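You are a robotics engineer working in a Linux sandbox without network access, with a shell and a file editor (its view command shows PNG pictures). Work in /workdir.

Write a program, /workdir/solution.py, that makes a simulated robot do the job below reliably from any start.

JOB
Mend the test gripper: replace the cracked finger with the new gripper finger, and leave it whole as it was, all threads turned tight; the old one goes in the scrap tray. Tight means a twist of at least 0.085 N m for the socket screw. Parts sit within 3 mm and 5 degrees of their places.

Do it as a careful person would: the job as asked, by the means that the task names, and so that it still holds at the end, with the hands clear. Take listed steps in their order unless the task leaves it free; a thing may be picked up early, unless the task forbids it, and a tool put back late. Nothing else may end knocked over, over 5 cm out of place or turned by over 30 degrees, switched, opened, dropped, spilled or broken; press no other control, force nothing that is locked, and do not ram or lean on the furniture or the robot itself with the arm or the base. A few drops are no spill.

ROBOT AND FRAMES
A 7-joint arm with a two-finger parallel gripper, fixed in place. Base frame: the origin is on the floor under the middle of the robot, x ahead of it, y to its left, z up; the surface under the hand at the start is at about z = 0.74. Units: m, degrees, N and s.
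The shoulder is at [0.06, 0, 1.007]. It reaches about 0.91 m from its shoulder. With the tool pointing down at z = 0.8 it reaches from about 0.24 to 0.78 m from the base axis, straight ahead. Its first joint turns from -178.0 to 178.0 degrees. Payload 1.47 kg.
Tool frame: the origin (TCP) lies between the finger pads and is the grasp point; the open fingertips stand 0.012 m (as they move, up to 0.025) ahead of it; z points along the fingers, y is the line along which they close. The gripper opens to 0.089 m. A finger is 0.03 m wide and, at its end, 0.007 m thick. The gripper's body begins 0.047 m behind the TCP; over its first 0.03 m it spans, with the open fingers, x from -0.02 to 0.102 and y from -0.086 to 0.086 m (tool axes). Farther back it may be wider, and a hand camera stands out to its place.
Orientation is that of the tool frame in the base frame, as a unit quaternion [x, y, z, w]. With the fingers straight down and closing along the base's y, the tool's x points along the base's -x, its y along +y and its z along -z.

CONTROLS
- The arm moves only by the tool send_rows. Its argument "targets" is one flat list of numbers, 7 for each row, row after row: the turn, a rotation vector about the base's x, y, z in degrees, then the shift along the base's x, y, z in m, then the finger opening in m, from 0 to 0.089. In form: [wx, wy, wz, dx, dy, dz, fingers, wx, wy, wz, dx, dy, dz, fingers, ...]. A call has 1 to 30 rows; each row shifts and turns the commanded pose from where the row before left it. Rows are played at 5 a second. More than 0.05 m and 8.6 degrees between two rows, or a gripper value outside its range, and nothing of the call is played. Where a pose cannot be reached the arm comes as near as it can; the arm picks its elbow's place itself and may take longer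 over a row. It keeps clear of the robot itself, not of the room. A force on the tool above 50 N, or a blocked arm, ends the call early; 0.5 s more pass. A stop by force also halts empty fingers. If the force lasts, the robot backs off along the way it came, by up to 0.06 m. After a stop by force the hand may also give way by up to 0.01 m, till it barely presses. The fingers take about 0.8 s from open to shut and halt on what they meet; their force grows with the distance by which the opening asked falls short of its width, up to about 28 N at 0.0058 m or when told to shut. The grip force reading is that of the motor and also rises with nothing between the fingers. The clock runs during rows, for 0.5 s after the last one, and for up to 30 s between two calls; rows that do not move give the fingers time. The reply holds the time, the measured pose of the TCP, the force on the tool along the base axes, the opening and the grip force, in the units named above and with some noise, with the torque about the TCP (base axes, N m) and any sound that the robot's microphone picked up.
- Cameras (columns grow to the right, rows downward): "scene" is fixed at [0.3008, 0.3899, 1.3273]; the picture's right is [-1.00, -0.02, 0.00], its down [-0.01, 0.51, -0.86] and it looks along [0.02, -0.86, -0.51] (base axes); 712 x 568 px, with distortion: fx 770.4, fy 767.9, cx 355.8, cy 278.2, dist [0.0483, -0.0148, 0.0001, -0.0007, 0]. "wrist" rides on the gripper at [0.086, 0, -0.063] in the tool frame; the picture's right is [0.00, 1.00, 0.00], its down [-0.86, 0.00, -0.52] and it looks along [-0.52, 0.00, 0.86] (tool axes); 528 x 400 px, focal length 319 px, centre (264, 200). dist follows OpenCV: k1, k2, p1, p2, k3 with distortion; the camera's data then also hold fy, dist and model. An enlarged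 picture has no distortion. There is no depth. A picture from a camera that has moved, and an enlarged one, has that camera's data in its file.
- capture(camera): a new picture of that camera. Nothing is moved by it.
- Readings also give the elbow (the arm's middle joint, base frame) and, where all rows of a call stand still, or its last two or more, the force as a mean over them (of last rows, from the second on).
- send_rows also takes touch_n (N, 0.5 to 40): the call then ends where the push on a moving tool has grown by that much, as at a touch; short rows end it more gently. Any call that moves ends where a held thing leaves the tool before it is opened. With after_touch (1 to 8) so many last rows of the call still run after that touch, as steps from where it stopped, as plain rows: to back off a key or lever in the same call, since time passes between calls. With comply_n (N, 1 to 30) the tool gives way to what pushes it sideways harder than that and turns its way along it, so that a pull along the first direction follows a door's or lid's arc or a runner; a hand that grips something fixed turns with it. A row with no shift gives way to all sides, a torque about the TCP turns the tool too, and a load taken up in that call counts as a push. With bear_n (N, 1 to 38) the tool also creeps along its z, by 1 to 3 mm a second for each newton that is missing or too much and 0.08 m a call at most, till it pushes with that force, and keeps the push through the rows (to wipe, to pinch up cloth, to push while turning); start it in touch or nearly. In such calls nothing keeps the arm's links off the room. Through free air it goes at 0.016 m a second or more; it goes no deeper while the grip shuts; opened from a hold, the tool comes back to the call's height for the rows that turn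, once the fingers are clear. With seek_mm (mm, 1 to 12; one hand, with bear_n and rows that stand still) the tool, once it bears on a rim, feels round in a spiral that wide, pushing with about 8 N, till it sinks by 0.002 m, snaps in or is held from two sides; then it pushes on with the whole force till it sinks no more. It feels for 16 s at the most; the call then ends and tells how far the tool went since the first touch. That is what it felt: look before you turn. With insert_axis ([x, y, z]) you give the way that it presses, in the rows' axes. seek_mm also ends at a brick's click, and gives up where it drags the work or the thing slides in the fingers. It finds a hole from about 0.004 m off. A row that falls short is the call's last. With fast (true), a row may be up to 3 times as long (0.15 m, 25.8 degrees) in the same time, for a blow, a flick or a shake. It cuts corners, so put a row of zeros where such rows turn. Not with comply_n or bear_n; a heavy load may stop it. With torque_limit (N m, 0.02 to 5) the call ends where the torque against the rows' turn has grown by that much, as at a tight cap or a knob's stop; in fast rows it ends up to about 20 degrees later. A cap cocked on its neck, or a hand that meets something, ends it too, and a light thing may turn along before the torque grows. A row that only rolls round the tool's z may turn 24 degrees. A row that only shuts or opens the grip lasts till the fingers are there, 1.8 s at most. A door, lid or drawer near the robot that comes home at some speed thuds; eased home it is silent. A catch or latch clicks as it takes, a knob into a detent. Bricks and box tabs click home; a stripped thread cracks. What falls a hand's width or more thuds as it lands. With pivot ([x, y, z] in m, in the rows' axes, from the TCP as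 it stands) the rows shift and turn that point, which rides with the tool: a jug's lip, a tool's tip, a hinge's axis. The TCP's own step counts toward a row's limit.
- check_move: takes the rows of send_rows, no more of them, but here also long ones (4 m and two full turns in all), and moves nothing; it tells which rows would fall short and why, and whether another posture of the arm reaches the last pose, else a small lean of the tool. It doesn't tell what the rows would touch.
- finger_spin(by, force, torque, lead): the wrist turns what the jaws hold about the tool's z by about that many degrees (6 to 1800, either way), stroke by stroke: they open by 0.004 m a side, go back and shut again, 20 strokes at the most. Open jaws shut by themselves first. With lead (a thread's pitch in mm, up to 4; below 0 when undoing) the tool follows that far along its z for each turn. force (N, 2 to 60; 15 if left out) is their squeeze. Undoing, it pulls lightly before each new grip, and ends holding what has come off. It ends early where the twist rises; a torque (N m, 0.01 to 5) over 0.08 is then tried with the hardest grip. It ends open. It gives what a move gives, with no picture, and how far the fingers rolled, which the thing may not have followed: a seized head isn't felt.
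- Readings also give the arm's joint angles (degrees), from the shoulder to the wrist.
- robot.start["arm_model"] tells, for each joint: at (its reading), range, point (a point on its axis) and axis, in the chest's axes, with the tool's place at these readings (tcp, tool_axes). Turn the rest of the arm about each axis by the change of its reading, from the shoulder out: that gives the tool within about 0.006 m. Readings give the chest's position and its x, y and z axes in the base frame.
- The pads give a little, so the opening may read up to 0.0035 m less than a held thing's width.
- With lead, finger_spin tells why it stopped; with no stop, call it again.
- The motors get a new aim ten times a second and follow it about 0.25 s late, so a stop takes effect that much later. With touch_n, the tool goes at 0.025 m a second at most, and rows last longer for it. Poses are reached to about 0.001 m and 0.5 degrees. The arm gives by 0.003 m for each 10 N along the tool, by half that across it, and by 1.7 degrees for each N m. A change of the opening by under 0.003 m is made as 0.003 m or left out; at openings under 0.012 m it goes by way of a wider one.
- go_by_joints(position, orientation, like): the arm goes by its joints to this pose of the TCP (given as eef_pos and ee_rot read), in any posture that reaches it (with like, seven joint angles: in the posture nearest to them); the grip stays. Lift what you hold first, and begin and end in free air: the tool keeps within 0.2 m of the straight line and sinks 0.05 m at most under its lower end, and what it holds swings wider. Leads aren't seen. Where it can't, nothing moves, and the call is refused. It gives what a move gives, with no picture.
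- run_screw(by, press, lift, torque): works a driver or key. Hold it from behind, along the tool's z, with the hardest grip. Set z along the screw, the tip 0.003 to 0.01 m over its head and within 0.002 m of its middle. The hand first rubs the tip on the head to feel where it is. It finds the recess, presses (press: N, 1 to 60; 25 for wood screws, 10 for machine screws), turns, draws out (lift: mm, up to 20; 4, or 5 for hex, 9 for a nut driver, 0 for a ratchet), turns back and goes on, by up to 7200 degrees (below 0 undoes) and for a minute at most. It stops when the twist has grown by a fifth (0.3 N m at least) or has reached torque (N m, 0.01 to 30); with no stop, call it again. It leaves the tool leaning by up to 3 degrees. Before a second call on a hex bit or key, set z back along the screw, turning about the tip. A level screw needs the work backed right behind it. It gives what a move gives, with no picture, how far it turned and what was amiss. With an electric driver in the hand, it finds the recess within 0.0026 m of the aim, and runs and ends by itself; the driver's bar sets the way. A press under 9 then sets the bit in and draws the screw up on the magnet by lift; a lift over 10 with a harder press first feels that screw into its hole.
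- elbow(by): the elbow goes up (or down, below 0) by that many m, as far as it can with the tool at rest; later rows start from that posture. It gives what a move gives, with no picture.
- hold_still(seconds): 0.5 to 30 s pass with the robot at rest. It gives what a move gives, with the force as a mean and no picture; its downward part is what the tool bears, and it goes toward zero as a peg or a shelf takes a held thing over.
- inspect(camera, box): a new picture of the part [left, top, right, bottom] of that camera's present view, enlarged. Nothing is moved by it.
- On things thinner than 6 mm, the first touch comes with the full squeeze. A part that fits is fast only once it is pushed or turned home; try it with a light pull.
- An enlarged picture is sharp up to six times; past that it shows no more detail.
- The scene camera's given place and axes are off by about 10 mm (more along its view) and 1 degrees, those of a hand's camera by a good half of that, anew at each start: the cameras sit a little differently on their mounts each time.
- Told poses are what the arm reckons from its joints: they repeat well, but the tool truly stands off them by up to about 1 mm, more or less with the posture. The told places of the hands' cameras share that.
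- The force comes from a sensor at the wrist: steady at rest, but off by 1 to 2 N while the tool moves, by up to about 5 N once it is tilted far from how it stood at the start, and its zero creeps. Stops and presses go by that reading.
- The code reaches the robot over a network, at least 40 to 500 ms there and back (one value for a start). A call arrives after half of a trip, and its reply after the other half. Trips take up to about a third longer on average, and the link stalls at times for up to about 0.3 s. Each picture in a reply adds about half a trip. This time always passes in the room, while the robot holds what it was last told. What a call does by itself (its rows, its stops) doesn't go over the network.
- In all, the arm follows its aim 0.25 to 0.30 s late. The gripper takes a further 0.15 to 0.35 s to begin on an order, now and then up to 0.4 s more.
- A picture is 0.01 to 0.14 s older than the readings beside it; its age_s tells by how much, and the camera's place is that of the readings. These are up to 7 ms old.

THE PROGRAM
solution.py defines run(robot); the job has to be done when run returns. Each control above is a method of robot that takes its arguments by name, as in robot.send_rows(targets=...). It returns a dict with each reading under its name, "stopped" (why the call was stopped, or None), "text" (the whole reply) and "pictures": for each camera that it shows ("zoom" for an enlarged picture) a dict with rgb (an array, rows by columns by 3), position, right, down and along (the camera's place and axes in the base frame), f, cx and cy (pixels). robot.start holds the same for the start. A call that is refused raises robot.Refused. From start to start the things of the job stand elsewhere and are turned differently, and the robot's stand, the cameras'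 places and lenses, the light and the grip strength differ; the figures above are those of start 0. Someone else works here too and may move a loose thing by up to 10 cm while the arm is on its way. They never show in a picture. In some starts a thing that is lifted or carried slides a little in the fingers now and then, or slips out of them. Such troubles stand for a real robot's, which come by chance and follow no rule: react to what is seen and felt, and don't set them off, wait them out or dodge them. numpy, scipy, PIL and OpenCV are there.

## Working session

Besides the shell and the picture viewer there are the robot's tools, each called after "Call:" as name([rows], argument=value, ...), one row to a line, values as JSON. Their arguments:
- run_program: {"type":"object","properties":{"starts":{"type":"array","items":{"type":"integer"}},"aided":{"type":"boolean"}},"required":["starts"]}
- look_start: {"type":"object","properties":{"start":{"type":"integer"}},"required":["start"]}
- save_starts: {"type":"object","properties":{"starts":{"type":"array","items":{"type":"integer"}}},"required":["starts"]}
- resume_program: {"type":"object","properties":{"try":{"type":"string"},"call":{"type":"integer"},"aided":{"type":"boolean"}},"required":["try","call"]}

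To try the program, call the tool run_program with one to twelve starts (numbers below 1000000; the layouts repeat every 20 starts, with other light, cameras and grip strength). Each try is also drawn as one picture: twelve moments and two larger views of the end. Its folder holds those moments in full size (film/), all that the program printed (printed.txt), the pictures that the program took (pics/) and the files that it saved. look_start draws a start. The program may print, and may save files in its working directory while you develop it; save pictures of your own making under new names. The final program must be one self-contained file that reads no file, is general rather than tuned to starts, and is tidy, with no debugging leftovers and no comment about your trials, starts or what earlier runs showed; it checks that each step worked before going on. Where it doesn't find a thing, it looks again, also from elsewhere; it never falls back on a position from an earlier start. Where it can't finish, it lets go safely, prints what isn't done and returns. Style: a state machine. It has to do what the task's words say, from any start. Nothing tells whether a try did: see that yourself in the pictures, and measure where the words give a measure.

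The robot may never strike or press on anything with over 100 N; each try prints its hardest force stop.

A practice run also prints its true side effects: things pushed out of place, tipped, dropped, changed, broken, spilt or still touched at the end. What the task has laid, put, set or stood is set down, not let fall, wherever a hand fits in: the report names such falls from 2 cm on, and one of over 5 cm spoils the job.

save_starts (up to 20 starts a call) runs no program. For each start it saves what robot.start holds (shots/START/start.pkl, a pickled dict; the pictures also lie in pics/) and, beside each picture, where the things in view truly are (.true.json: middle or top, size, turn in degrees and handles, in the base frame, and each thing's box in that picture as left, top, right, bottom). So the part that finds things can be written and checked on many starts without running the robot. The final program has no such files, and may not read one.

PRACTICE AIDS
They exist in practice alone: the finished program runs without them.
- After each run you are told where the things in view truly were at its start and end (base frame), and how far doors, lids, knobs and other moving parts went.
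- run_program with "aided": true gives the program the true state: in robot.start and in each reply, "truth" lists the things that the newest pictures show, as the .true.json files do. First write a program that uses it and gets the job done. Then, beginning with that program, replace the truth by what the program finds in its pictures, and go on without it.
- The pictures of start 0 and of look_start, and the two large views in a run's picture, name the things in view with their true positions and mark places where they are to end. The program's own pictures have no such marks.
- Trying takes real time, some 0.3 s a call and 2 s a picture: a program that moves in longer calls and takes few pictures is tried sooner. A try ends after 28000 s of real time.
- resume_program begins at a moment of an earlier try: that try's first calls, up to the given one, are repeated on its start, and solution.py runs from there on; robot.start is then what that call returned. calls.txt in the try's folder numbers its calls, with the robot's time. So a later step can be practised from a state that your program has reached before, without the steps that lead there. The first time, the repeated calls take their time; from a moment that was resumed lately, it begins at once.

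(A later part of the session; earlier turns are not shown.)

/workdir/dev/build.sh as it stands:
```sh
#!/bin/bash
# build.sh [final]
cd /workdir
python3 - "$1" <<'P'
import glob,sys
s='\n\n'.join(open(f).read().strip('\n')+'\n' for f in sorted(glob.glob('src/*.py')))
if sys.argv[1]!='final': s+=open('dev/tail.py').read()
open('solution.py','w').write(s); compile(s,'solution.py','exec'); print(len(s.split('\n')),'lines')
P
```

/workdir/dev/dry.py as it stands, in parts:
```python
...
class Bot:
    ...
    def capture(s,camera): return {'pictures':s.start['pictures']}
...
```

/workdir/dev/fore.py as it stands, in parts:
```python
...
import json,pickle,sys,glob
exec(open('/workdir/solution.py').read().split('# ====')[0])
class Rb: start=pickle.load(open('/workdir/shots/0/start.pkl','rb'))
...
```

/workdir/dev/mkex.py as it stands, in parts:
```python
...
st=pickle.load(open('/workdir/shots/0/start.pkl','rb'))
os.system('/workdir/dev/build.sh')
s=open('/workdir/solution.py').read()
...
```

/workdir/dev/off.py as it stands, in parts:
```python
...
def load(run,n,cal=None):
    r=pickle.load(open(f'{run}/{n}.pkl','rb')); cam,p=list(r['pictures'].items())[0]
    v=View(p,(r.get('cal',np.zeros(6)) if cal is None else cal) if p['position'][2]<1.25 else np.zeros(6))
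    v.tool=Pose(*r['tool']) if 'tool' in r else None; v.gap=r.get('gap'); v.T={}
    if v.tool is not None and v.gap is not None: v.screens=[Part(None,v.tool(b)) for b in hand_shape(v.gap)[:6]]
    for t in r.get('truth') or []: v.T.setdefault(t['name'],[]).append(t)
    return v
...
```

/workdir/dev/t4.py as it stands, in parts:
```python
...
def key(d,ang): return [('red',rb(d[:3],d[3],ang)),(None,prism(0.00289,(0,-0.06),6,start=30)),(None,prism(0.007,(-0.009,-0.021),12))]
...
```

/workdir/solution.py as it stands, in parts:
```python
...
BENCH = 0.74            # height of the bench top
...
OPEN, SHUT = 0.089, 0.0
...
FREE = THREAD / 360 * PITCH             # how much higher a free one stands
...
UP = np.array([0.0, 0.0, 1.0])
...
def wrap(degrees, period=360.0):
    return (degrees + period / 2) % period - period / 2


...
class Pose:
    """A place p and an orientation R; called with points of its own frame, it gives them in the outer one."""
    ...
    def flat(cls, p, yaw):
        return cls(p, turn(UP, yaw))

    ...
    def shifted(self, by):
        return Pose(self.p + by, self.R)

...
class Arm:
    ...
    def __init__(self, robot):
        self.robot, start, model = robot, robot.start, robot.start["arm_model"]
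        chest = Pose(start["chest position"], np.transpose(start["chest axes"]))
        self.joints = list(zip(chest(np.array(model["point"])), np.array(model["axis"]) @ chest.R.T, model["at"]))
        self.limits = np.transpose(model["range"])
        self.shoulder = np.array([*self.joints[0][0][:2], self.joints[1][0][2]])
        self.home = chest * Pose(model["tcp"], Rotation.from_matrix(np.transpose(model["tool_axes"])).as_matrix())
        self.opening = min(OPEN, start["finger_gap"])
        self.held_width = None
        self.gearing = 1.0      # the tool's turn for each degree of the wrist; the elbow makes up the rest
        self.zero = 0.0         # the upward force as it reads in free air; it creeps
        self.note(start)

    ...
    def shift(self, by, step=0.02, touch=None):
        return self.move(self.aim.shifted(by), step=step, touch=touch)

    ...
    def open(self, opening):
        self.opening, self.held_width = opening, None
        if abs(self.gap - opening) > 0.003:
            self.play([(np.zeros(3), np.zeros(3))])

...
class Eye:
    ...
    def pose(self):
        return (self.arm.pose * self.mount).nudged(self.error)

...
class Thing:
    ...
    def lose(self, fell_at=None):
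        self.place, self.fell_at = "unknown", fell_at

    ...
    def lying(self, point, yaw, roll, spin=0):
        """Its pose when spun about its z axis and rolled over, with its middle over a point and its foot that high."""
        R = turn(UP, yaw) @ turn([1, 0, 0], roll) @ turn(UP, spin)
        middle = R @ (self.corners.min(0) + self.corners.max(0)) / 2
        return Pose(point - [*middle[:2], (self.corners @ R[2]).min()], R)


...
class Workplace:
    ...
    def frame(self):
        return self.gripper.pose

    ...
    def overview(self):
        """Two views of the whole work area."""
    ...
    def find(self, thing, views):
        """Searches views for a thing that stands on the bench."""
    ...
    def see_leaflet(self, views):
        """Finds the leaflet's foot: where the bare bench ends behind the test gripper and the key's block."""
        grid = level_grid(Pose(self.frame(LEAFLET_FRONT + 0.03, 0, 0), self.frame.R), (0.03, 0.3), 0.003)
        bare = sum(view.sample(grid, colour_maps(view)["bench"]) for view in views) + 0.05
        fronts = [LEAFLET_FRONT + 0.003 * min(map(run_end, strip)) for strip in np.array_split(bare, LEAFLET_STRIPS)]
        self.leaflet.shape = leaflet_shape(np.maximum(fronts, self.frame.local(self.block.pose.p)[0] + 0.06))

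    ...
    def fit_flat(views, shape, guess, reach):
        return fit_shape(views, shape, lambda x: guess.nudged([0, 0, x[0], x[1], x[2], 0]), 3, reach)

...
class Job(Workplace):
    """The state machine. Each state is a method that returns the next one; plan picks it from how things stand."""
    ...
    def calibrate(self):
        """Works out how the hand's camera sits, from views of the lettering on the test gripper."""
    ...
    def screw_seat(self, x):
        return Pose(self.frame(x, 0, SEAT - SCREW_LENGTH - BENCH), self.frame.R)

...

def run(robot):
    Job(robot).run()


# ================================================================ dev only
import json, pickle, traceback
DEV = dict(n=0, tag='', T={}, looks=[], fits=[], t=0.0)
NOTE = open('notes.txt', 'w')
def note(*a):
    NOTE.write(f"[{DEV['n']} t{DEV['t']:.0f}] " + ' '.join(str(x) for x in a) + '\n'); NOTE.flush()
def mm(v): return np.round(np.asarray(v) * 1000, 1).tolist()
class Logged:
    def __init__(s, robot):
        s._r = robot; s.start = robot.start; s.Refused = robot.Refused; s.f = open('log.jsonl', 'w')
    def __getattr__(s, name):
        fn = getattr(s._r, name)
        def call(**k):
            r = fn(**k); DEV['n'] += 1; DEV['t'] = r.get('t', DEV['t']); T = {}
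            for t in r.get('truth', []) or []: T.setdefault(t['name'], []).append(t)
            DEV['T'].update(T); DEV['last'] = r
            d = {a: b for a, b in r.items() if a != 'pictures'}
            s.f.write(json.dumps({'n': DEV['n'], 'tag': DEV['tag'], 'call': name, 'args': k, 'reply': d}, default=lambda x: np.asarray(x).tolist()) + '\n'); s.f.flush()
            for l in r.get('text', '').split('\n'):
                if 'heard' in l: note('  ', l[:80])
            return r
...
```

Call:
run_program(starts=[500,501,311,303,91,428,416,444,435,418], aided=true)

```text
start 500: the program ran to its end; ended at 14 s after 8 calls; force stops 0; side effects: none; picture: runs/062_start500/film.png
truly, at the start (base frame, m): gripper finger middle [0.125, -0.36, 0.75], turned -2.0 degrees; socket screw middle [0.3, -0.462, 0.773], turned -135.0 degrees; socket screw middle [0.282, -0.443, 0.773], turned -135.0 degrees; cracked finger middle [0.267, -0.425, 0.778], turned -135.0 degrees; scrap top [0.421, -0.294, 0.744], turned -135.0 degrees; hex key middle [0.206, -0.653, 0.797], turned -123.0 degrees
truly, at the end (base frame, m): gripper finger middle [0.125, -0.36, 0.75], turned -2.0 degrees; socket screw middle [0.3, -0.462, 0.773], turned -135.0 degrees; socket screw middle [0.282, -0.443, 0.773], turned -135.0 degrees; cracked finger middle [0.267, -0.425, 0.778], turned -135.0 degrees; scrap top [0.421, -0.294, 0.744], turned -135.0 degrees; hex key middle [0.206, -0.653, 0.797], turned -123.0 degrees; scrap tray middle [0.421, -0.294, 0.754], turned -135.0 degrees; tool block middle [0.222, -0.632, 0.756], turned -123.0 degrees; leaflet middle [0.551, -0.541, 0.873], turned -131.0 degrees
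elbow y 143 hand y [-264, -200, -136, -73, -71] j7max 114.7 j3 0.5

start 501: the program ran to its end; ended at 12 s after 8 calls; force stops 0; side effects: none; picture: runs/062_start501/film.png
truly, at the start (base frame, m): gripper finger middle [0.332, 0.534, 0.75], turned -96.0 degrees; socket screw middle [0.214, 0.639, 0.773], turned 0.0 degrees; socket screw middle [0.214, 0.613, 0.773], turned 0.0 degrees; cracked finger middle [0.212, 0.589, 0.778], turned 0.0 degrees; scrap top [0.01, 0.605, 0.744], turned 0.0 degrees; motor driver middle [-0.185, 0.49, 0.753], turned 0.0 degrees; motor driver middle [-0.255, 0.49, 0.755], turned 0.0 degrees; plug-in relay middle [-0.155, 0.57, 0.758], turned 0.0 degrees; plug-in relay middle [-0.155, 0.638, 0.758], turned 0.0 degrees; processor card middle [-0.148, 0.723, 0.776], turned 0.0 degrees; scrap tray middle [0.01, 0.605, 0.754], turned 0.0 degrees; card stand middle [-0.148, 0.725, 0.748], turned 0.0 degrees
truly, at the end (base frame, m): gripper finger middle [0.332, 0.534, 0.75], turned -96.0 degrees; socket screw middle [0.214, 0.639, 0.773], turned 0.0 degrees; socket screw middle [0.214, 0.613, 0.773], turned 0.0 degrees; cracked finger middle [0.212, 0.589, 0.778], turned 0.0 degrees; scrap top [0.01, 0.605, 0.744], turned 0.0 degrees; hex key middle [0.36, 0.664, 0.797], turned -7.0 degrees; tool block middle [0.334, 0.669, 0.756], turned -7.0 degrees; scrap tray middle [0.01, 0.605, 0.754], turned 0.0 degrees; leaflet middle [0.268, 0.922, 0.873], turned 12.0 degrees
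elbow y 93 hand y [248, 144, 41, -62, -89] j7max 102.5 j3 0.6

start 311: the program ran to its end; ended at 21 s after 13 calls; force stops 0; side effects: none; picture: runs/062_start311/film.png
truly, at the start (base frame, m): socket screw middle [0.406, -0.497, 0.773], turned -135.0 degrees; socket screw middle [0.388, -0.479, 0.773], turned -135.0 degrees; cracked finger middle [0.373, -0.46, 0.778], turned -135.0 degrees; scrap top [0.527, -0.329, 0.744], turned -135.0 degrees; motor driver middle [0.583, -0.11, 0.753], turned -135.0 degrees; motor driver middle [0.633, -0.06, 0.755], turned -135.0 degrees; plug-in relay middle [0.619, -0.188, 0.758], turned -135.0 degrees; motor driver middle [0.682, -0.011, 0.753], turned -135.0 degrees; plug-in relay middle [0.667, -0.236, 0.758], turned -135.0 degrees; motor driver middle [0.732, 0.039, 0.755], turned -135.0 degrees; scrap tray middle [0.527, -0.329, 0.754], turned -135.0 degrees; processor card middle [0.722, -0.3, 0.776], turned -135.0 degrees; motor driver middle [0.781, 0.088, 0.755], turned -135.0 degrees
truly, at the end (base frame, m): gripper finger middle [0.167, -0.515, 0.75], turned -1.0 degrees; socket screw middle [0.406, -0.497, 0.773], turned -135.0 degrees; socket screw middle [0.388, -0.479, 0.773], turned -135.0 degrees; cracked finger middle [0.373, -0.46, 0.778], turned -135.0 degrees; scrap top [0.527, -0.329, 0.744], turned -135.0 degrees; hex key middle [0.327, -0.646, 0.797], turned -125.0 degrees; tool block middle [0.344, -0.626, 0.756], turned -125.0 degrees; scrap tray middle [0.527, -0.329, 0.754], turned -135.0 degrees; leaflet middle [0.676, -0.658, 0.873], turned -129.0 degrees
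elbow y -24 hand y [255, 255, 161, 169, 76] j7max 156.1 j3 -0.5

start 303: the program ran to its end; ended at 21 s after 14 calls; force stops 0; side effects: none; picture: runs/062_start303/film.png
truly, at the start (base frame, m): gripper finger middle [0.458, 0.197, 0.75], turned 26.0 degrees; socket screw middle [0.497, 0.407, 0.773], turned -45.0 degrees; socket screw middle [0.479, 0.388, 0.773], turned -45.0 degrees; cracked finger middle [0.46, 0.373, 0.778], turned -45.0 degrees; scrap top [0.329, 0.527, 0.744], turned -45.0 degrees
truly, at the end (base frame, m): gripper finger middle [0.458, 0.197, 0.75], turned 26.0 degrees; socket screw middle [0.497, 0.407, 0.773], turned -45.0 degrees; socket screw middle [0.479, 0.388, 0.773], turned -45.0 degrees; cracked finger middle [0.46, 0.373, 0.778], turned -45.0 degrees; scrap top [0.329, 0.527, 0.744], turned -45.0 degrees; hex key middle [0.648, 0.274, 0.797], turned -34.0 degrees; tool block middle [0.628, 0.29, 0.756], turned -34.0 degrees; scrap tray middle [0.329, 0.527, 0.754], turned -45.0 degrees; leaflet middle [0.61, 0.662, 0.873], turned -42.0 degrees
elbow y 2 hand y [-300, -300, -249, -254, -254] j7max 161.4 j3 1.3

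start 91: the program ran to its end; ended at 28 s after 19 calls; force stops 0; side effects: none; picture: runs/062_start91/film.png
truly, at the start (base frame, m): gripper finger middle [0.167, -0.515, 0.75], turned -1.0 degrees; socket screw middle [0.406, -0.497, 0.773], turned -135.0 degrees; cracked finger middle [0.373, -0.46, 0.778], turned -135.0 degrees; scrap top [0.527, -0.329, 0.744], turned -135.0 degrees; motor driver middle [0.583, -0.11, 0.753], turned -135.0 degrees; motor driver middle [0.633, -0.06, 0.755], turned -135.0 degrees; plug-in relay middle [0.619, -0.188, 0.758], turned -135.0 degrees; motor driver middle [0.682, -0.011, 0.753], turned -135.0 degrees
truly, at the end (base frame, m): gripper finger middle [0.167, -0.515, 0.75], turned -1.0 degrees; socket screw middle [0.406, -0.497, 0.773], turned -135.0 degrees; socket screw middle [0.388, -0.479, 0.773], turned -135.0 degrees; cracked finger middle [0.373, -0.46, 0.778], turned -135.0 degrees; scrap top [0.527, -0.329, 0.744], turned -135.0 degrees; hex key middle [0.327, -0.646, 0.797], turned -125.0 degrees; tool block middle [0.344, -0.626, 0.756], turned -125.0 degrees; scrap tray middle [0.527, -0.329, 0.754], turned -135.0 degrees; leaflet middle [0.676, -0.658, 0.873], turned -129.0 degrees
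!! the test gripper is not to be seen
elbow y 13 hand y [221, 220, 250, 244, 273] j7max 155.7 j3 -2.0

start 428: the program ran to its end; ended at 20 s after 15 calls; force stops 0; side effects: none; picture: runs/062_start428/film.png
truly, at the start (base frame, m): gripper finger middle [0.373, -0.229, 0.75], turned -35.0 degrees; socket screw middle [0.489, -0.064, 0.773], turned -90.0 degrees; socket screw middle [0.463, -0.064, 0.773], turned -90.0 degrees; cracked finger middle [0.439, -0.061, 0.778], turned -90.0 degrees; scrap top [0.455, 0.14, 0.744], turned -90.0 degrees; hex key middle [0.499, -0.257, 0.797], turned -100.0 degrees; leaflet middle [0.779, -0.094, 0.873], turned -89.0 degrees; scrap tray middle [0.455, 0.14, 0.754], turned -90.0 degrees; tool block middle [0.505, -0.232, 0.756], turned -100.0 degrees; processor card middle [0.572, 0.298, 0.776], turned -90.0 degrees; plug-in relay middle [0.488, 0.305, 0.758], turned -90.0 degrees; card stand middle [0.575, 0.298, 0.748], turned -90.0 degrees
truly, at the end (base frame, m): gripper finger middle [0.373, -0.229, 0.75], turned -35.0 degrees; socket screw middle [0.489, -0.064, 0.773], turned -90.0 degrees; socket screw middle [0.463, -0.064, 0.773], turned -90.0 degrees; cracked finger middle [0.439, -0.061, 0.778], turned -90.0 degrees; scrap top [0.455, 0.14, 0.744], turned -90.0 degrees; hex key middle [0.499, -0.257, 0.797], turned -100.0 degrees; tool block middle [0.505, -0.232, 0.756], turned -100.0 degrees; scrap tray middle [0.455, 0.14, 0.754], turned -90.0 degrees; leaflet middle [0.779, -0.094, 0.873], turned -89.0 degrees
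elbow y -65 hand y [-35, -34, -47, -44, -44] j7max 132.4 j3 -4.9

start 416: the program ran to its end; ended at 20 s after 11 calls; force stops 0; side effects: none; picture: runs/062_start416/film.png
truly, at the start (base frame, m): gripper finger middle [0.412, -0.358, 0.75], turned 2.0 degrees; socket screw middle [0.489, -0.164, 0.773], turned -90.0 degrees; socket screw middle [0.463, -0.164, 0.773], turned -90.0 degrees; cracked finger middle [0.439, -0.161, 0.778], turned -90.0 degrees; scrap top [0.455, 0.04, 0.744], turned -90.0 degrees; scrap tray middle [0.455, 0.04, 0.754], turned -90.0 degrees; plug-in relay middle [0.42, 0.205, 0.758], turned -90.0 degrees; plug-in relay middle [0.488, 0.205, 0.758], turned -90.0 degrees; hex key middle [0.556, -0.352, 0.797], turned -94.0 degrees; processor card middle [0.572, 0.198, 0.776], turned -90.0 degrees
truly, at the end (base frame, m): gripper finger middle [0.412, -0.358, 0.75], turned 2.0 degrees; socket screw middle [0.489, -0.164, 0.773], turned -90.0 degrees; socket screw middle [0.463, -0.164, 0.773], turned -90.0 degrees; cracked finger middle [0.439, -0.161, 0.778], turned -90.0 degrees; scrap top [0.455, 0.04, 0.744], turned -90.0 degrees; hex key middle [0.556, -0.352, 0.797], turned -94.0 degrees; tool block middle [0.56, -0.327, 0.756], turned -94.0 degrees; scrap tray middle [0.455, 0.04, 0.754], turned -90.0 degrees; leaflet middle [0.765, -0.061, 0.873], turned -84.0 degrees
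elbow y 167 hand y [18, 18, -8, -6, -32] j7max 148.4 j3 -8.0

start 444: the program ran to its end; ended at 18 s after 11 calls; force stops 0; side effects: none; picture: runs/062_start444/film.png
truly, at the start (base frame, m): gripper finger middle [0.171, -0.567, 0.75], turned 162.0 degrees; socket screw middle [0.336, -0.497, 0.773], turned -135.0 degrees; socket screw middle [0.317, -0.479, 0.773], turned -135.0 degrees; cracked finger middle [0.302, -0.46, 0.778], turned -135.0 degrees; scrap top [0.456, -0.329, 0.744], turned -135.0 degrees; motor driver middle [0.513, -0.11, 0.753], turned -135.0 degrees; plug-in relay middle [0.548, -0.187, 0.758], turned -135.0 degrees; motor driver middle [0.562, -0.06, 0.755], turned -135.0 degrees; plug-in relay middle [0.596, -0.236, 0.758], turned -135.0 degrees; motor driver middle [0.612, -0.011, 0.753], turned -135.0 degrees; scrap tray middle [0.456, -0.329, 0.754], turned -135.0 degrees; motor driver middle [0.661, 0.039, 0.755], turned -135.0 degrees; processor card middle [0.651, -0.3, 0.776], turned -135.0 degrees; card stand middle [0.653, -0.302, 0.748], turned -135.0 degrees
truly, at the end (base frame, m): gripper finger middle [0.171, -0.567, 0.75], turned 162.0 degrees; socket screw middle [0.336, -0.497, 0.773], turned -135.0 degrees; socket screw middle [0.317, -0.479, 0.773], turned -135.0 degrees; cracked finger middle [0.302, -0.46, 0.778], turned -135.0 degrees; scrap top [0.456, -0.329, 0.744], turned -135.0 degrees; scrap tray middle [0.456, -0.329, 0.754], turned -135.0 degrees; hex key middle [0.314, -0.708, 0.797], turned -135.0 degrees; tool block middle [0.333, -0.69, 0.756], turned -135.0 degrees; plug-in relay middle [0.548, -0.187, 0.758], turned -135.0 degrees; plug-in relay middle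 [0.596, -0.236, 0.758], turned -135.0 degrees
elbow y 146 hand y [229, 229, 155, 148, 74] j7max 143.3 j3 -12.1

start 435: the program ran to its end; ended at 17 s after 12 calls; force stops 0; side effects: none; picture: runs/062_start435/film.png
truly, at the start (base frame, m): gripper finger middle [0.548, 0.119, 0.75], turned -86.0 degrees; socket screw middle [0.568, 0.336, 0.773], turned -45.0 degrees; socket screw middle [0.549, 0.317, 0.773], turned -45.0 degrees; cracked finger middle [0.531, 0.302, 0.778], turned -45.0 degrees; scrap top [0.4, 0.456, 0.744], turned -45.0 degrees; hex key middle [0.664, 0.152, 0.797], turned -48.0 degrees; tool block middle [0.648, 0.173, 0.756], turned -48.0 degrees
truly, at the end (base frame, m): gripper finger middle [0.548, 0.119, 0.75], turned -86.0 degrees; socket screw middle [0.568, 0.336, 0.773], turned -45.0 degrees; socket screw middle [0.549, 0.317, 0.773], turned -45.0 degrees; cracked finger middle [0.531, 0.302, 0.778], turned -45.0 degrees; scrap top [0.4, 0.456, 0.744], turned -45.0 degrees; hex key middle [0.664, 0.152, 0.797], turned -48.0 degrees; tool block middle [0.648, 0.173, 0.756], turned -48.0 degrees; scrap tray middle [0.4, 0.456, 0.754], turned -45.0 degrees; leaflet middle [0.73, 0.614, 0.873], turned -52.0 degrees
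elbow y 51 hand y [-307, -247, -248, -189, -184] j7max 132.0 j3 1.8

start 418: the program ran to its end; ended at 15 s after 11 calls; force stops 0; side effects: none; picture: runs/062_start418/film.png
truly, at the start (base frame, m): gripper finger middle [0.404, -0.292, 0.75], turned -139.0 degrees; socket screw middle [0.489, -0.164, 0.773], turned -90.0 degrees; socket screw middle [0.463, -0.164, 0.773], turned -90.0 degrees; cracked finger middle [0.439, -0.161, 0.778], turned -90.0 degrees; scrap top [0.455, 0.04, 0.744], turned -90.0 degrees; scrap tray middle [0.455, 0.04, 0.754], turned -90.0 degrees; processor card middle [0.572, 0.198, 0.776], turned -90.0 degrees; plug-in relay middle [0.488, 0.205, 0.758], turned -90.0 degrees; plug-in relay middle [0.42, 0.205, 0.758], turned -90.0 degrees; card stand middle [0.575, 0.198, 0.748], turned -90.0 degrees; motor driver middle [0.34, 0.235, 0.753], turned -90.0 degrees; leaflet middle [0.751, -0.103, 0.873], turned -100.0 degrees
truly, at the end (base frame, m): gripper finger middle [0.404, -0.292, 0.75], turned -139.0 degrees; socket screw middle [0.489, -0.164, 0.773], turned -90.0 degrees; socket screw middle [0.463, -0.164, 0.773], turned -90.0 degrees; cracked finger middle [0.439, -0.161, 0.778], turned -90.0 degrees; scrap top [0.455, 0.04, 0.744], turned -90.0 degrees; hex key middle [0.524, -0.367, 0.797], turned -78.0 degrees; tool block middle [0.521, -0.341, 0.756], turned -78.0 degrees; scrap tray middle [0.455, 0.04, 0.754], turned -90.0 degrees; leaflet middle [0.751, -0.103, 0.873], turned -100.0 degrees
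elbow y 108 hand y [144, 89, 90, 36, 39] j7max 135.7 j3 -7.4
```

```bash
cd /workdir; sed -n 322,336p runs/060_start509/calls.txt | tr '\n' ';'; cat > dev/ex_509.py <<'E'
import pickle,json,os,numpy as np
st=pickle.load(open('/workdir/shots/500/start.pkl','rb'))
M=json.loads(json.dumps(st['arm_model'],default=lambda x:np.asarray(x).tolist()))
os.system('/workdir/dev/build.sh')
open('/workdir/solution.py','a').write(f'''
def run(robot):
    global JOB
    R = Logged(robot); R.start = dict(R.start); R.start.setdefault('arm_model', {M}); R.start.update(robot.hold_still(seconds=0.5)); R.start['pictures'] = robot.capture(camera='wrist')['pictures']
    j = JOB = Job(R)
    try:
        j.arm.shift(0.03*UP); j.arm.open(OPEN)
        j.gripper.pose = j.leaflet.pose = Pose.flat([0.5585, 0.256, BENCH], 45)
        j.calibrate()
        j.key.place='unknown'
        j.earlier = views = j.overview()
        plate = j.fit_flat(views, j.gripper.shape, j.frame, .005)[0]; j.gripper.pose = Pose(j.frame.p, plate.R)
        for t in (j.tray, j.block): j.find(t, views)
        if abs(wrap(j.block.pose.yaw - j.frame.yaw + 90)) > 90: j.block.pose = Pose.flat(j.block.pose.p, j.block.pose.yaw + 180)
        j.see_leaflet(views)
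        j.old.pose = j.old.lying(j.tray.pose(0,0,.003), j.frame.yaw, 0); j.old.place='tray'; j.new.pose=j.seat; j.new.place='channel'
        for x,s in j.screws.items(): s.pose=j.screw_seat(x).shifted(FREE*UP); s.place='started'
        j.key.pose = Pose.flat(j.frame(0,-0.068,0.1), 45); j.key.lose(j.frame(0,-0.03,0.1))
        j.take_key = lambda: None
        j.find_gripper = j.plan
        j.run()
    except Exception: print(traceback.format_exc()[-600:])
    finally: pickle.dump({{k: DEV[k] for k in ('looks', 'fits')}}, open('meta.pkl', 'wb'))
''')
E
python3 dev/ex_509.py
```

```text
322 536.3 s send_rows;323 537.7 s send_rows;324 542.1 s send_rows;325 543.9 s send_rows;326 549.4 s send_rows;327 549.5 s capture;328 552.3 s send_rows;329 552.4 s capture;330 562.6 s send_rows;331 562.7 s inspect;332 566.1 s send_rows;333 566.1 s inspect;334 581.9 s send_rows;335 582.0 s capture;336 584.9 s send_rows;2343 lines
```

Call:
resume_program(try="060_start509", call=334)

```text
start 509: the program ran to its end; ended at 1688 s after 425 calls; force stops 0; side effects: gr key on the floor; picture: runs/063_start509/film.png
truly, at the start (base frame, m): gripper finger middle [0.575, 0.046, 0.75], turned -171.0 degrees; socket screw middle [0.568, 0.265, 0.773], turned -45.0 degrees; socket screw middle [0.549, 0.247, 0.773], turned -45.0 degrees; cracked finger middle [0.531, 0.232, 0.778], turned -45.0 degrees; scrap top [0.4, 0.385, 0.744], turned -45.0 degrees; hex key middle [0.727, 0.177, 0.797], turned -35.0 degrees
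truly, at the end (base frame, m): gripper finger middle [0.53, 0.231, 0.778], turned -44.0 degrees; socket screw middle [0.568, 0.265, 0.778], turned 41.0 degrees; socket screw middle [0.549, 0.247, 0.774], turned -13.0 degrees; cracked finger middle [0.4, 0.387, 0.754], turned -45.0 degrees; scrap top [0.4, 0.385, 0.744], turned -45.0 degrees; tool block middle [0.706, 0.195, 0.756], turned -35.0 degrees; scrap tray middle [0.4, 0.385, 0.754], turned -45.0 degrees; leaflet middle [0.788, 0.391, 0.873], turned -59.0 degrees
tighten: the key does not stand where it was left
tighten: the key does not stand where it was left
tighten: the key does not stand where it was left
check_thing: the hex key is not to be seen
check_thing: the hex key is not where it seemed to be
check_thing: the hex key is not to be seen
check_thing: the hex key is not where it seemed to be
check_thing: the hex key is not to be seen
check_thing: the hex key is not where it seemed to be
check_thing: the hex key is not to be seen
check_thing: the hex key is not where it seemed to be
check_thing: the hex key is not to be seen
check_thing: the hex key is not where it seemed to be
check_thing: the hex key is not to be seen
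check_thing: the hex key is not where it seemed to be
check_thing: the hex key is not to be seen
not done: the front screw is not tight in the new finger
not done: the rear screw is not tight in the new finger
not done: the hex key is not back in its block
```

```bash
cd /workdir; cat runs/063_start509/notes.txt | tail -120; cat dev/build.sh
```

```text
[156 t925]    swing -75 stiff False tip [1.4, -1.9, -1.9] F[0.7, 0.6, 3.3]
[157 t928]    swing -75 stiff False tip [1.7, -1.9, -2.0] F[-0.4, -0.6, 4.2]
[158 t931]    swing 75 stiff False tip [1.4, -1.5, -1.7] F[0.3, 1.0, 2.7]
[159 t933]    swing 75 stiff False tip [1.1, -1.7, -1.6] F[-0.6, 0.0, 3.4]
[164 t944]    swing -75 stiff False tip [1.5, 0.4, -1.6] F[-1.3, -0.4, 5.1]
[165 t947]    swing -75 stiff False tip [0.8, 0.9, -1.9] F[0.0, -0.3, 3.5]
[166 t950]    swing -75 stiff False tip [1.6, 0.4, -2.2] F[-0.3, -0.6, 3.8]
[167 t952]    swing -75 stiff False tip [1.5, 0.4, -2.4] F[-0.6, -0.1, 4.0]
[168 t955]    swing 75 stiff False tip [1.7, 1.2, -2.2] F[-0.7, 0.1, 3.7]
[169 t957]    swing 75 stiff False tip [1.7, 0.9, -2.1] F[-0.6, -0.1, 4.3]
[175 t969]    swing -75 stiff False tip [-1.2, -0.4, -2.1] F[-0.8, -0.2, 3.8]
[176 t972]    swing -75 stiff False tip [-0.9, -0.6, -2.2] F[-1.1, -0.4, 4.1]
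[177 t974]    swing -75 stiff False tip [-2.0, -0.5, -2.2] F[-0.8, 0.2, 4.5]
[178 t977]    swing -75 stiff False tip [-2.3, -0.5, -2.4] F[-1.3, -0.3, 4.9]
[179 t980]    swing 75 stiff False tip [-0.8, -0.3, -2.3] F[0.0, 0.1, 4.3]
[180 t982]    swing 75 stiff False tip [-1.5, -0.3, -2.2] F[-0.9, -0.1, 4.3]
[189 t997]    swing -75 stiff False tip [1.2, -0.9, -2.2] F[-0.2, 0.3, 2.9]
[190 t999]    swing -75 stiff False tip [1.8, -0.7, -2.5] F[-0.3, 0.1, 3.5]
[191 t1002]    swing -75 stiff False tip [1.5, -0.4, -2.6] F[0.5, -0.1, 2.4]
[192 t1005]    swing -75 stiff False tip [1.8, 0.2, -2.8] F[-0.1, -0.1, 2.8]
[193 t1007]    swing 40 stiff False tip [2.0, 0.8, -2.7] F[-0.7, 0.0, 3.4]
[194 t1008]    swing -42 stiff False tip [1.4, 0.0, -2.7] F[-0.3, -0.3, 3.0]
[195 t1010]    heard: thud
[198 t1013] !! Trouble the key does not stand where it was left q0.44 s0.50
[198 t1013] CHECK_THING
[202 t1021]    spot the hex key [-203.0, -57.0, 6.0] y111 n51
[206 t1036]    locate the hex key mid [-239.2, -70.7, 7.6] up [-0.0, 1.0, 0.01] y111.4 q0.98
[206 t1036]    key_place astray
[206 t1036] FETCH_STRAY
[208 t1043]    confirm the key's block [58.4, -146.5, 0.0] y-80.0 q1.00
[214 t1054]    take the hex key hold [27.5, -0.0, 58.9] [-40.2, 0.0] pitch 45 
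[215 t1055] STOW_KEY
[224 t1073]    probe -8.4
[227 t1078] CHECK_THING
[233 t1088]    locate the hex key mid [62.9, -173.0, 56.1] up [-0.01, -0.03, 1.0] y160.3 q0.96
[233 t1088]    key_place astray
[233 t1088] FETCH_STRAY
[235 t1090]    confirm the key's block [58.5, -146.3, 0.0] y-79.7 q0.70
[240 t1099]    take the hex key hold [-0.3, -0.0, 93.3] [0.1, 0.0] pitch 2 
[241 t1100] TIGHTEN
[245 t1106]    fit_held [-1.8, 0.3, 93.1] was [-0.3, -0.0, 93.3] lean [0.8, -0.0] q0.94 
[247 t1111]    gauge_key [-1.3, 0.3, 92.2]
[249 t1112]    aim [-13.0, -0.0, 48.2] q0.49
[252 t1118]    swing -75 stiff False tip [0.5, -0.5, -1.9] F[-1.5, 0.1, 4.7]
[253 t1120]    swing -75 stiff False tip [-0.2, -0.1, -2.2] F[-0.8, 0.1, 2.7]
[254 t1123]    swing -75 stiff False tip [-0.6, 0.3, -2.4] F[-1.3, 0.5, 3.6]
[255 t1125]    swing -69 stiff False tip [-0.9, -1.0, -2.6] F[-0.8, -0.1, 3.3]
[256 t1128]    swing 75 stiff False tip [-0.4, -0.7, -2.2] F[-0.4, 0.0, 4.5]
[257 t1131]    swing 75 stiff False tip [-1.0, 0.2, -2.0] F[-0.6, 0.1, 3.9]
[264 t1143]    swing -75 stiff False tip [1.4, -1.5, -2.2] F[-0.8, 0.0, 3.3]
[265 t1146]    swing -75 stiff False tip [1.9, -1.6, -2.3] F[-0.6, -0.2, 3.5]
[266 t1148]    swing -75 stiff False tip [2.5, -1.1, -2.3] F[-0.8, 0.9, 3.1]
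[267 t1151]    swing -71 stiff False tip [1.9, -0.6, -2.5] F[-0.2, 0.1, 3.1]
[268 t1154]    swing 75 stiff False tip [1.7, -0.4, -2.4] F[-0.5, 0.3, 3.6]
[269 t1156]    swing 75 stiff False tip [1.4, -1.2, -2.3] F[-1.2, -0.4, 4.5]
[278 t1171]    swing -75 stiff False tip [-0.5, 0.9, -2.3] F[-0.2, 0.0, 3.8]
[279 t1173]    swing -75 stiff False tip [-0.0, 1.1, -2.5] F[-0.7, -0.3, 3.0]
[280 t1176]    swing -75 stiff False tip [-0.1, 0.5, -2.6] F[-1.4, -0.1, 3.7]
[281 t1178]    swing -72 stiff False tip [-1.0, 1.4, -2.8] F[-0.7, -0.3, 3.2]
[282 t1180]    swing 40 stiff False tip [-0.7, 1.2, -2.7] F[-0.5, 0.1, 3.0]
[293 t1199]    swing -75 stiff False tip [0.4, -1.8, -2.9] F[-1.1, -0.3, 5.0]
[294 t1200]    swing -40 stiff False tip [0.9, -1.0, -2.9] F[-0.7, -0.2, 3.9]
[295 t1206]    swing -180 stiff False tip [-0.3, -1.5, -3.2] F[-0.5, -0.4, 3.0]
[297 t1209]    heard: thud, thud
[299 t1212] !! Trouble the key does not stand where it was left q0.45 s0.56
[299 t1212] CHECK_THING
[303 t1219]    spot the hex key [-19.3, -109.6, 6.0] y3 n51
[307 t1229]    locate the hex key mid [-21.6, -67.4, 9.6] up [0.0, 1.0, -0.02] y2.8 q0.98
[307 t1229]    key_place astray
[307 t1229] FETCH_STRAY
[309 t1235]    confirm the key's block [58.5, -146.0, 0.0] y-79.9 q0.98
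[317 t1251]    take the hex key hold [34.1, -0.0, 51.0] [-47.3, 0.0] pitch 35 
[318 t1252] STOW_KEY
[322 t1260]    probe -9.1
[325 t1265] CHECK_THING
[331 t1277]    locate the hex key mid [64.5, -173.7, 56.7] up [0.01, -0.04, 1.0] y160.2 q0.99
[331 t1277]    key_place astray
[331 t1277] FETCH_STRAY
[333 t1279]    confirm the key's block [58.8, -145.8, 0.0] y-79.6 q0.74
[338 t1288]    take the hex key hold [0.8, 0.0, 92.8] [-0.4, -0.0] pitch 3 
[339 t1290] TIGHTEN
[343 t1296]    fit_held [-1.6, 0.1, 92.8] was [0.8, 0.0, 92.8] lean [1.0, 0.0] q0.95 
[345 t1300]    gauge_key [-1.4, 0.1, 92.6]
[347 t1302]    aim [-13.0, -0.0, 47.4] q0.51
[350 t1307]    swing -75 stiff False tip [0.4, 0.2, -2.6] F[-0.9, 0.2, 3.9]
[351 t1309]    swing -75 stiff False tip [0.5, -0.3, -2.8] F[-0.6, 0.3, 3.5]
[352 t1311]    swing -40 stiff False tip [0.4, 0.7, -2.9] F[-1.0, 0.5, 3.9]
[353 t1315]    swing -108 stiff False tip [0.4, 0.3, -3.1] F[-0.4, 0.0, 2.9]
[354 t1317]    heard: thud, thud
[355 t1317]    heard: thud, thud, thud
[357 t1320] !! Trouble the key does not stand where it was left q0.43 s0.25
[357 t1320] CHECK_THING
[361 t1327] !! Trouble the hex key is not to be seen q0.92 s0.25
[361 t1327] CHECK_THING
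[365 t1350] !! Trouble the hex key is not where it seemed to be q0.28 s0.25
[365 t1350] CHECK_THING
[369 t1372] !! Trouble the hex key is not to be seen q0.93 s0.26
[369 t1372] CHECK_THING
[373 t1401] !! Trouble the hex key is not where it seemed to be q0.31 s0.26
[373 t1401] CHECK_THING
[377 t1424] !! Trouble the hex key is not to be seen q0.93 s0.27
[377 t1424] UNWIND
[383 t1454] CHECK_THING
[387 t1461] !! Trouble the hex key is not where it seemed to be q0.28 s0.27
[387 t1461] CHECK_THING
[391 t1486] !! Trouble the hex key is not to be seen q0.93 s0.26
[391 t1486] CHECK_THING
[395 t1515] !! Trouble the hex key is not where it seemed to be q0.27 s0.26
[395 t1515] CHECK_THING
[399 t1539] !! Trouble the hex key is not to be seen q0.92 s0.26
[399 t1539] UNWIND
[405 t1571] CHECK_THING
[409 t1577] !! Trouble the hex key is not where it seemed to be q0.28 s0.26
[409 t1577] CHECK_THING
[413 t1603] !! Trouble the hex key is not to be seen q0.93 s0.27
[413 t1603] CHECK_THING
[417 t1634] !! Trouble the hex key is not where it seemed to be q0.27 s0.27
[417 t1634] CHECK_THING
[421 t1660] !! Trouble the hex key is not to be seen q0.93 s0.26
[421 t1660] CLEAR_HAND
#!/bin/bash
# build.sh [final]
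cd /workdir
python3 - "$1" <<'P'
import glob,sys
s='\n\n'.join(open(f).read().strip('\n')+'\n' for f in sorted(glob.glob('src/*.py')))
if sys.argv[1]!='final': s+=open('dev/tail.py').read()
open('solution.py','w').write(s); compile(s,'solution.py','exec'); print(len(s.split('\n')),'lines')
P
```

```bash
cd /workdir; head -130 runs/063_start509/notes.txt | grep -v swing; cat dev/ex_509.py | tail -60; diff -r dev/src_060 src
```

```text
[1 t584] CALIBRATE
[17 t607]   cal [-6.5, 13.7, -5.8, 2.1, 3.9, 2.2] worst 0.4 z 792.2
[21 t614]   search red 0.67
[21 t614]    find the scrap tray [-20.1, 203.8, 0.0] y-0.3 q[np.float64(0.76), np.float64(0.79)]
[21 t614]   search cream 0.97
[21 t614]    find the key's block [58.7, -148.1, 0.0] y-80.7 q[np.float64(0.82), np.float64(0.93)]
[21 t614] UNWIND
[27 t624] CHECK_THING
[31 t629]    spot the hex key [-64.6, 39.8, 46.0] y-19 n181
[35 t646]    locate the hex key mid [-102.1, 25.3, 35.7] up [-1.0, -0.0, -0.0] y-105.7 q0.99
[35 t646]    key_place astray
[35 t646] FETCH_STRAY
[37 t660]    confirm the key's block [57.6, -147.4, 0.0] y-80.7 q0.94
[37 t660] LIFT_KEY_OUT
[42 t671]    take the hex key hold [-20.1, 0.0, 20.2] [57.3, -0.0] pitch 0 
[47 t680]    lay [-170.0, -41.0, 28.0] y135
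[47 t680] CHECK_THING
[58 t716]    locate the hex key mid [-169.9, 11.5, 23.1] up [-0.99, 0.03, 0.1] y105.0 q0.86
[58 t716]    key_place astray
[58 t716] FETCH_STRAY
[60 t729]    confirm the key's block [58.1, -147.6, 0.0] y-80.9 q0.99
[60 t729] TIP_KEY_OVER
[66 t743] CHECK_THING
[71 t752]    spot the hex key [-147.1, 44.7, 6.0] y-1 n51
[75 t763]    locate the hex key mid [-145.0, 4.8, 7.1] up [0.01, -1.0, 0.02] y0.8 q0.97
[75 t763]    key_place astray
[75 t763] FETCH_STRAY
[77 t770]    confirm the key's block [57.8, -147.0, 0.0] y-80.7 q0.97
[85 t782]    take the hex key hold [33.5, -0.0, 51.7] [-46.3, 0.0] pitch 35 
[86 t784] STOW_KEY
[93 t800]    probe -9.3
[96 t805] CHECK_THING
[102 t816]    locate the hex key mid [61.7, -174.5, 56.4] up [-0.01, -0.05, 1.0] y159.5 q0.99
[102 t816]    key_place astray
[102 t816] FETCH_STRAY
[104 t818]    confirm the key's block [58.5, -146.4, 0.0] y-79.8 q0.74
[110 t828]    take the hex key hold [-0.2, -0.0, 92.7] [0.2, 0.0] pitch 3 
[111 t829] TIGHTEN
[114 t834]    fit_held [0.5, 0.1, 96.6] was [-0.2, 0.0, 96.5] lean [-0.2, -0.0] q0.91 
[116 t839]    gauge_key [0.1, 0.1, 97.4]
[118 t840]    aim [-13.0, -0.0, 49.0] q0.45
[195 t1010]    heard: thud
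[198 t1013] !! Trouble the key does not stand where it was left q0.44 s0.50
[198 t1013] CHECK_THING
[202 t1021]    spot the hex key [-203.0, -57.0, 6.0] y111 n51
[206 t1036]    locate the hex key mid [-239.2, -70.7, 7.6] up [-0.0, 1.0, 0.01] y111.4 q0.98
[206 t1036]    key_place astray
[206 t1036] FETCH_STRAY
[208 t1043]    confirm the key's block [58.4, -146.5, 0.0] y-80.0 q1.00
[214 t1054]    take the hex key hold [27.5, -0.0, 58.9] [-40.2, 0.0] pitch 45 
[215 t1055] STOW_KEY
[224 t1073]    probe -8.4
[227 t1078] CHECK_THING
[233 t1088]    locate the hex key mid [62.9, -173.0, 56.1] up [-0.01, -0.03, 1.0] y160.3 q0.96
[233 t1088]    key_place astray
[233 t1088] FETCH_STRAY
[235 t1090]    confirm the key's block [58.5, -146.3, 0.0] y-79.7 q0.70
[240 t1099]    take the hex key hold [-0.3, -0.0, 93.3] [0.1, 0.0] pitch 2 
[241 t1100] TIGHTEN
[245 t1106]    fit_held [-1.8, 0.3, 93.1] was [-0.3, -0.0, 93.3] lean [0.8, -0.0] q0.94 
[247 t1111]    gauge_key [-1.3, 0.3, 92.2]
[249 t1112]    aim [-13.0, -0.0, 48.2] q0.49
[297 t1209]    heard: thud, thud
[299 t1212] !! Trouble the key does not stand where it was left q0.45 s0.56
[299 t1212] CHECK_THING
[303 t1219]    spot the hex key [-19.3, -109.6, 6.0] y3 n51
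[307 t1229]    locate the hex key mid [-21.6, -67.4, 9.6] up [0.0, 1.0, -0.02] y2.8 q0.98
[307 t1229]    key_place astray
import pickle,json,os,numpy as np
st=pickle.load(open('/workdir/shots/500/start.pkl','rb'))
M=json.loads(json.dumps(st['arm_model'],default=lambda x:np.asarray(x).tolist()))
os.system('/workdir/dev/build.sh')
open('/workdir/solution.py','a').write(f'''
def run(robot):
    global JOB
    R = Logged(robot); R.start = dict(R.start); R.start.setdefault('arm_model', {M}); R.start.update(robot.hold_still(seconds=0.5)); R.start['pictures'] = robot.capture(camera='wrist')['pictures']
    j = JOB = Job(R)
    try:
        j.arm.shift(0.03*UP); j.arm.open(OPEN)
        j.gripper.pose = j.leaflet.pose = Pose.flat([0.5585, 0.256, BENCH], 45)
        j.calibrate()
        j.key.place='unknown'
        j.earlier = views = j.overview()
        plate = j.fit_flat(views, j.gripper.shape, j.frame, .005)[0]; j.gripper.pose = Pose(j.frame.p, plate.R)
        for t in (j.tray, j.block): j.find(t, views)
        if abs(wrap(j.block.pose.yaw - j.frame.yaw + 90)) > 90: j.block.pose = Pose.flat(j.block.pose.p, j.block.pose.yaw + 180)
        j.see_leaflet(views)
        j.old.pose = j.old.lying(j.tray.pose(0,0,.003), j.frame.yaw, 0); j.old.place='tray'; j.new.pose=j.seat; j.new.place='channel'
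        for x,s in j.screws.items(): s.pose=j.screw_seat(x).shifted(FREE*UP); s.place='started'
        j.key.pose = Pose.flat(j.frame(0,-0.068,0.1), 45); j.key.lose(j.frame(0,-0.03,0.1))
        j.take_key = lambda: None
        j.find_gripper = j.plan
        j.run()
    except Exception: print(traceback.format_exc()[-600:])
    finally: pickle.dump({{k: DEV[k] for k in ('looks', 'fits')}}, open('meta.pkl', 'wb'))
''')
diff -r dev/src_060/e_shapes.py src/e_shapes.py
119,120c119,120
< # How a fallen thing is searched for: the colour and half size of the patch that it makes, the point of it that is
< # in the middle of that patch, the orientations that it may have there, and how wide a view it needs.
---
> # How a fallen thing is searched for: the colour and half sizes of the patches that it may make, the point of it that
> # is in the middle of such a patch, the orientations that it may have there, and how wide a view it needs.
122,124c122,124
< Fall = namedtuple("Fall", "colour half middle turns span layings margin")
< KEY_FALL = Fall("red", (0.024, 0.007), (0, 0, KEY_LENGTH),
<                 turns([0], (0, -20, 20, -45, 45), range(0, 360, 12)) + turns(range(0, 360, 12), [73], [0]), 0.24,
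---
> Fall = namedtuple("Fall", "colour halves middle turns span layings margin")
> KEY_FALL = Fall("red", [(0.024, 0.007), (0.007, 0.007)], (0, 0, KEY_LENGTH),
>                 turns([0], (0, -20, 20, -45, 45), range(0, 360, 12)) + turns(range(0, 360, 12), (73, 95), [0]), 0.24,
126c126,127
< SCREW_FALL = Fall("changed", (0.0035, 0.0035), (0, 0, 0.017), turns(range(0, 360, 20), [0], (0, 50, 82, 180)), 0.06,
---
> SCREW_FALL = Fall("changed", [(0.0035, 0.0035)], (0, 0, 0.017),
>                   turns(range(0, 360, 20), [0], (0, 50, 82, 180)), 0.06,
128c129,130
< FINGER_FALL = Fall("changed", (0.055, 0.008), (-0.035, 0, 0.009), turns((0, 180), (0, -14, 14), (0, 90, 180, 270)), 0.2,
---
> FINGER_FALL = Fall("changed", [(0.055, 0.008)], (-0.035, 0, 0.009),
>                    turns((0, 180), (0, -14, 14), (0, 90, 180, 270)), 0.2,
diff -r dev/src_060/g_arm.py src/g_arm.py
153d152
<         self.twist(self.wrist, 24)
154a154,155
>             if abs(self.wrist) > 125:       # the elbow cannot rise with the wrist near its end
>                 self.twist(self.wrist - 115 * np.sign(self.wrist), 8)
diff -r dev/src_060/h_place.py src/h_place.py
37,39c37,39
<     def lying(self, point, yaw, roll):
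<         """Its pose when it lies rolled about its x axis, with its middle over a point and its foot level with that."""
<         R = turn(UP, yaw) @ turn([1, 0, 0], roll)
---
>     def lying(self, point, yaw, roll, spin=0):
>         """Its pose when spun about its z axis and rolled over, with its middle over a point and its foot that high."""
>         R = turn(UP, yaw) @ turn([1, 0, 0], roll) @ turn(UP, spin)
283,284c283,285
<         for roll, rest_roll in thing.fall.layings:
<             if (thing.lying(0.004 * UP, 0, roll) * hold.inverse())(hand)[:, 2].min() > 0:
---
>         spins = (90, -90) if thing is self.key and on_end(thing.pose) else [0]
>         for (roll, rest_roll), spin in product(thing.fall.layings, spins):
>             if (thing.lying(0.004 * UP, 0, roll, spin) * hold.inverse())(hand)[:, 2].min() > 0:
286c287
<                     pose = thing.lying(point, yaw, roll)
---
>                     pose = thing.lying(point, yaw, roll, spin)
401,403c402,404
<         patches = [(z, ringed(fall.colour, fall.half, 0.007, z))
<                    for z in np.arange(0.006, 0.13 if thing is self.key else 0.065, 0.008)]
<         for radius in (0.09, 0.3):
---
>         levels = np.arange(0.006, 0.13 if thing is self.key else 0.065, 0.008)
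>         for half, radius in product(fall.halves, (0.09, 0.3)):
>             patches = [(z, ringed(fall.colour, half, 0.007, z)) for z in levels]
diff -r dev/src_060/h_zgrips.py src/h_zgrips.py
12a13,17
> def on_end(key):
>     """Whether the key stands on an end of its handle."""
>     return abs(key.R[2, 0]) > 0.85
> 
> 
diff -r dev/src_060/j_job.py src/j_job.py
477,478c477,478
<             if abs(thing.pose.R[2, 0]) > 0.85:
<                 return self.tip_key_over
---
>             if on_end(thing.pose):
>                 return self.tip_key_over if self.beside(thing.pose(KEY_FALL.middle)) else self.lift_key_out
536a537,542
> 
>     def lift_key_out(self):
>         """Moves a key to the open bench that stands on an end of its handle among the test gripper's parts."""
>         grips = [grip for grip in moving_key_grips(levelled(self.key.pose)) if grip[1] == SHAFT_WIDTH]
>         self.lay_anew(self.key, grips, lambda rest: True)
>         return self.plan
```

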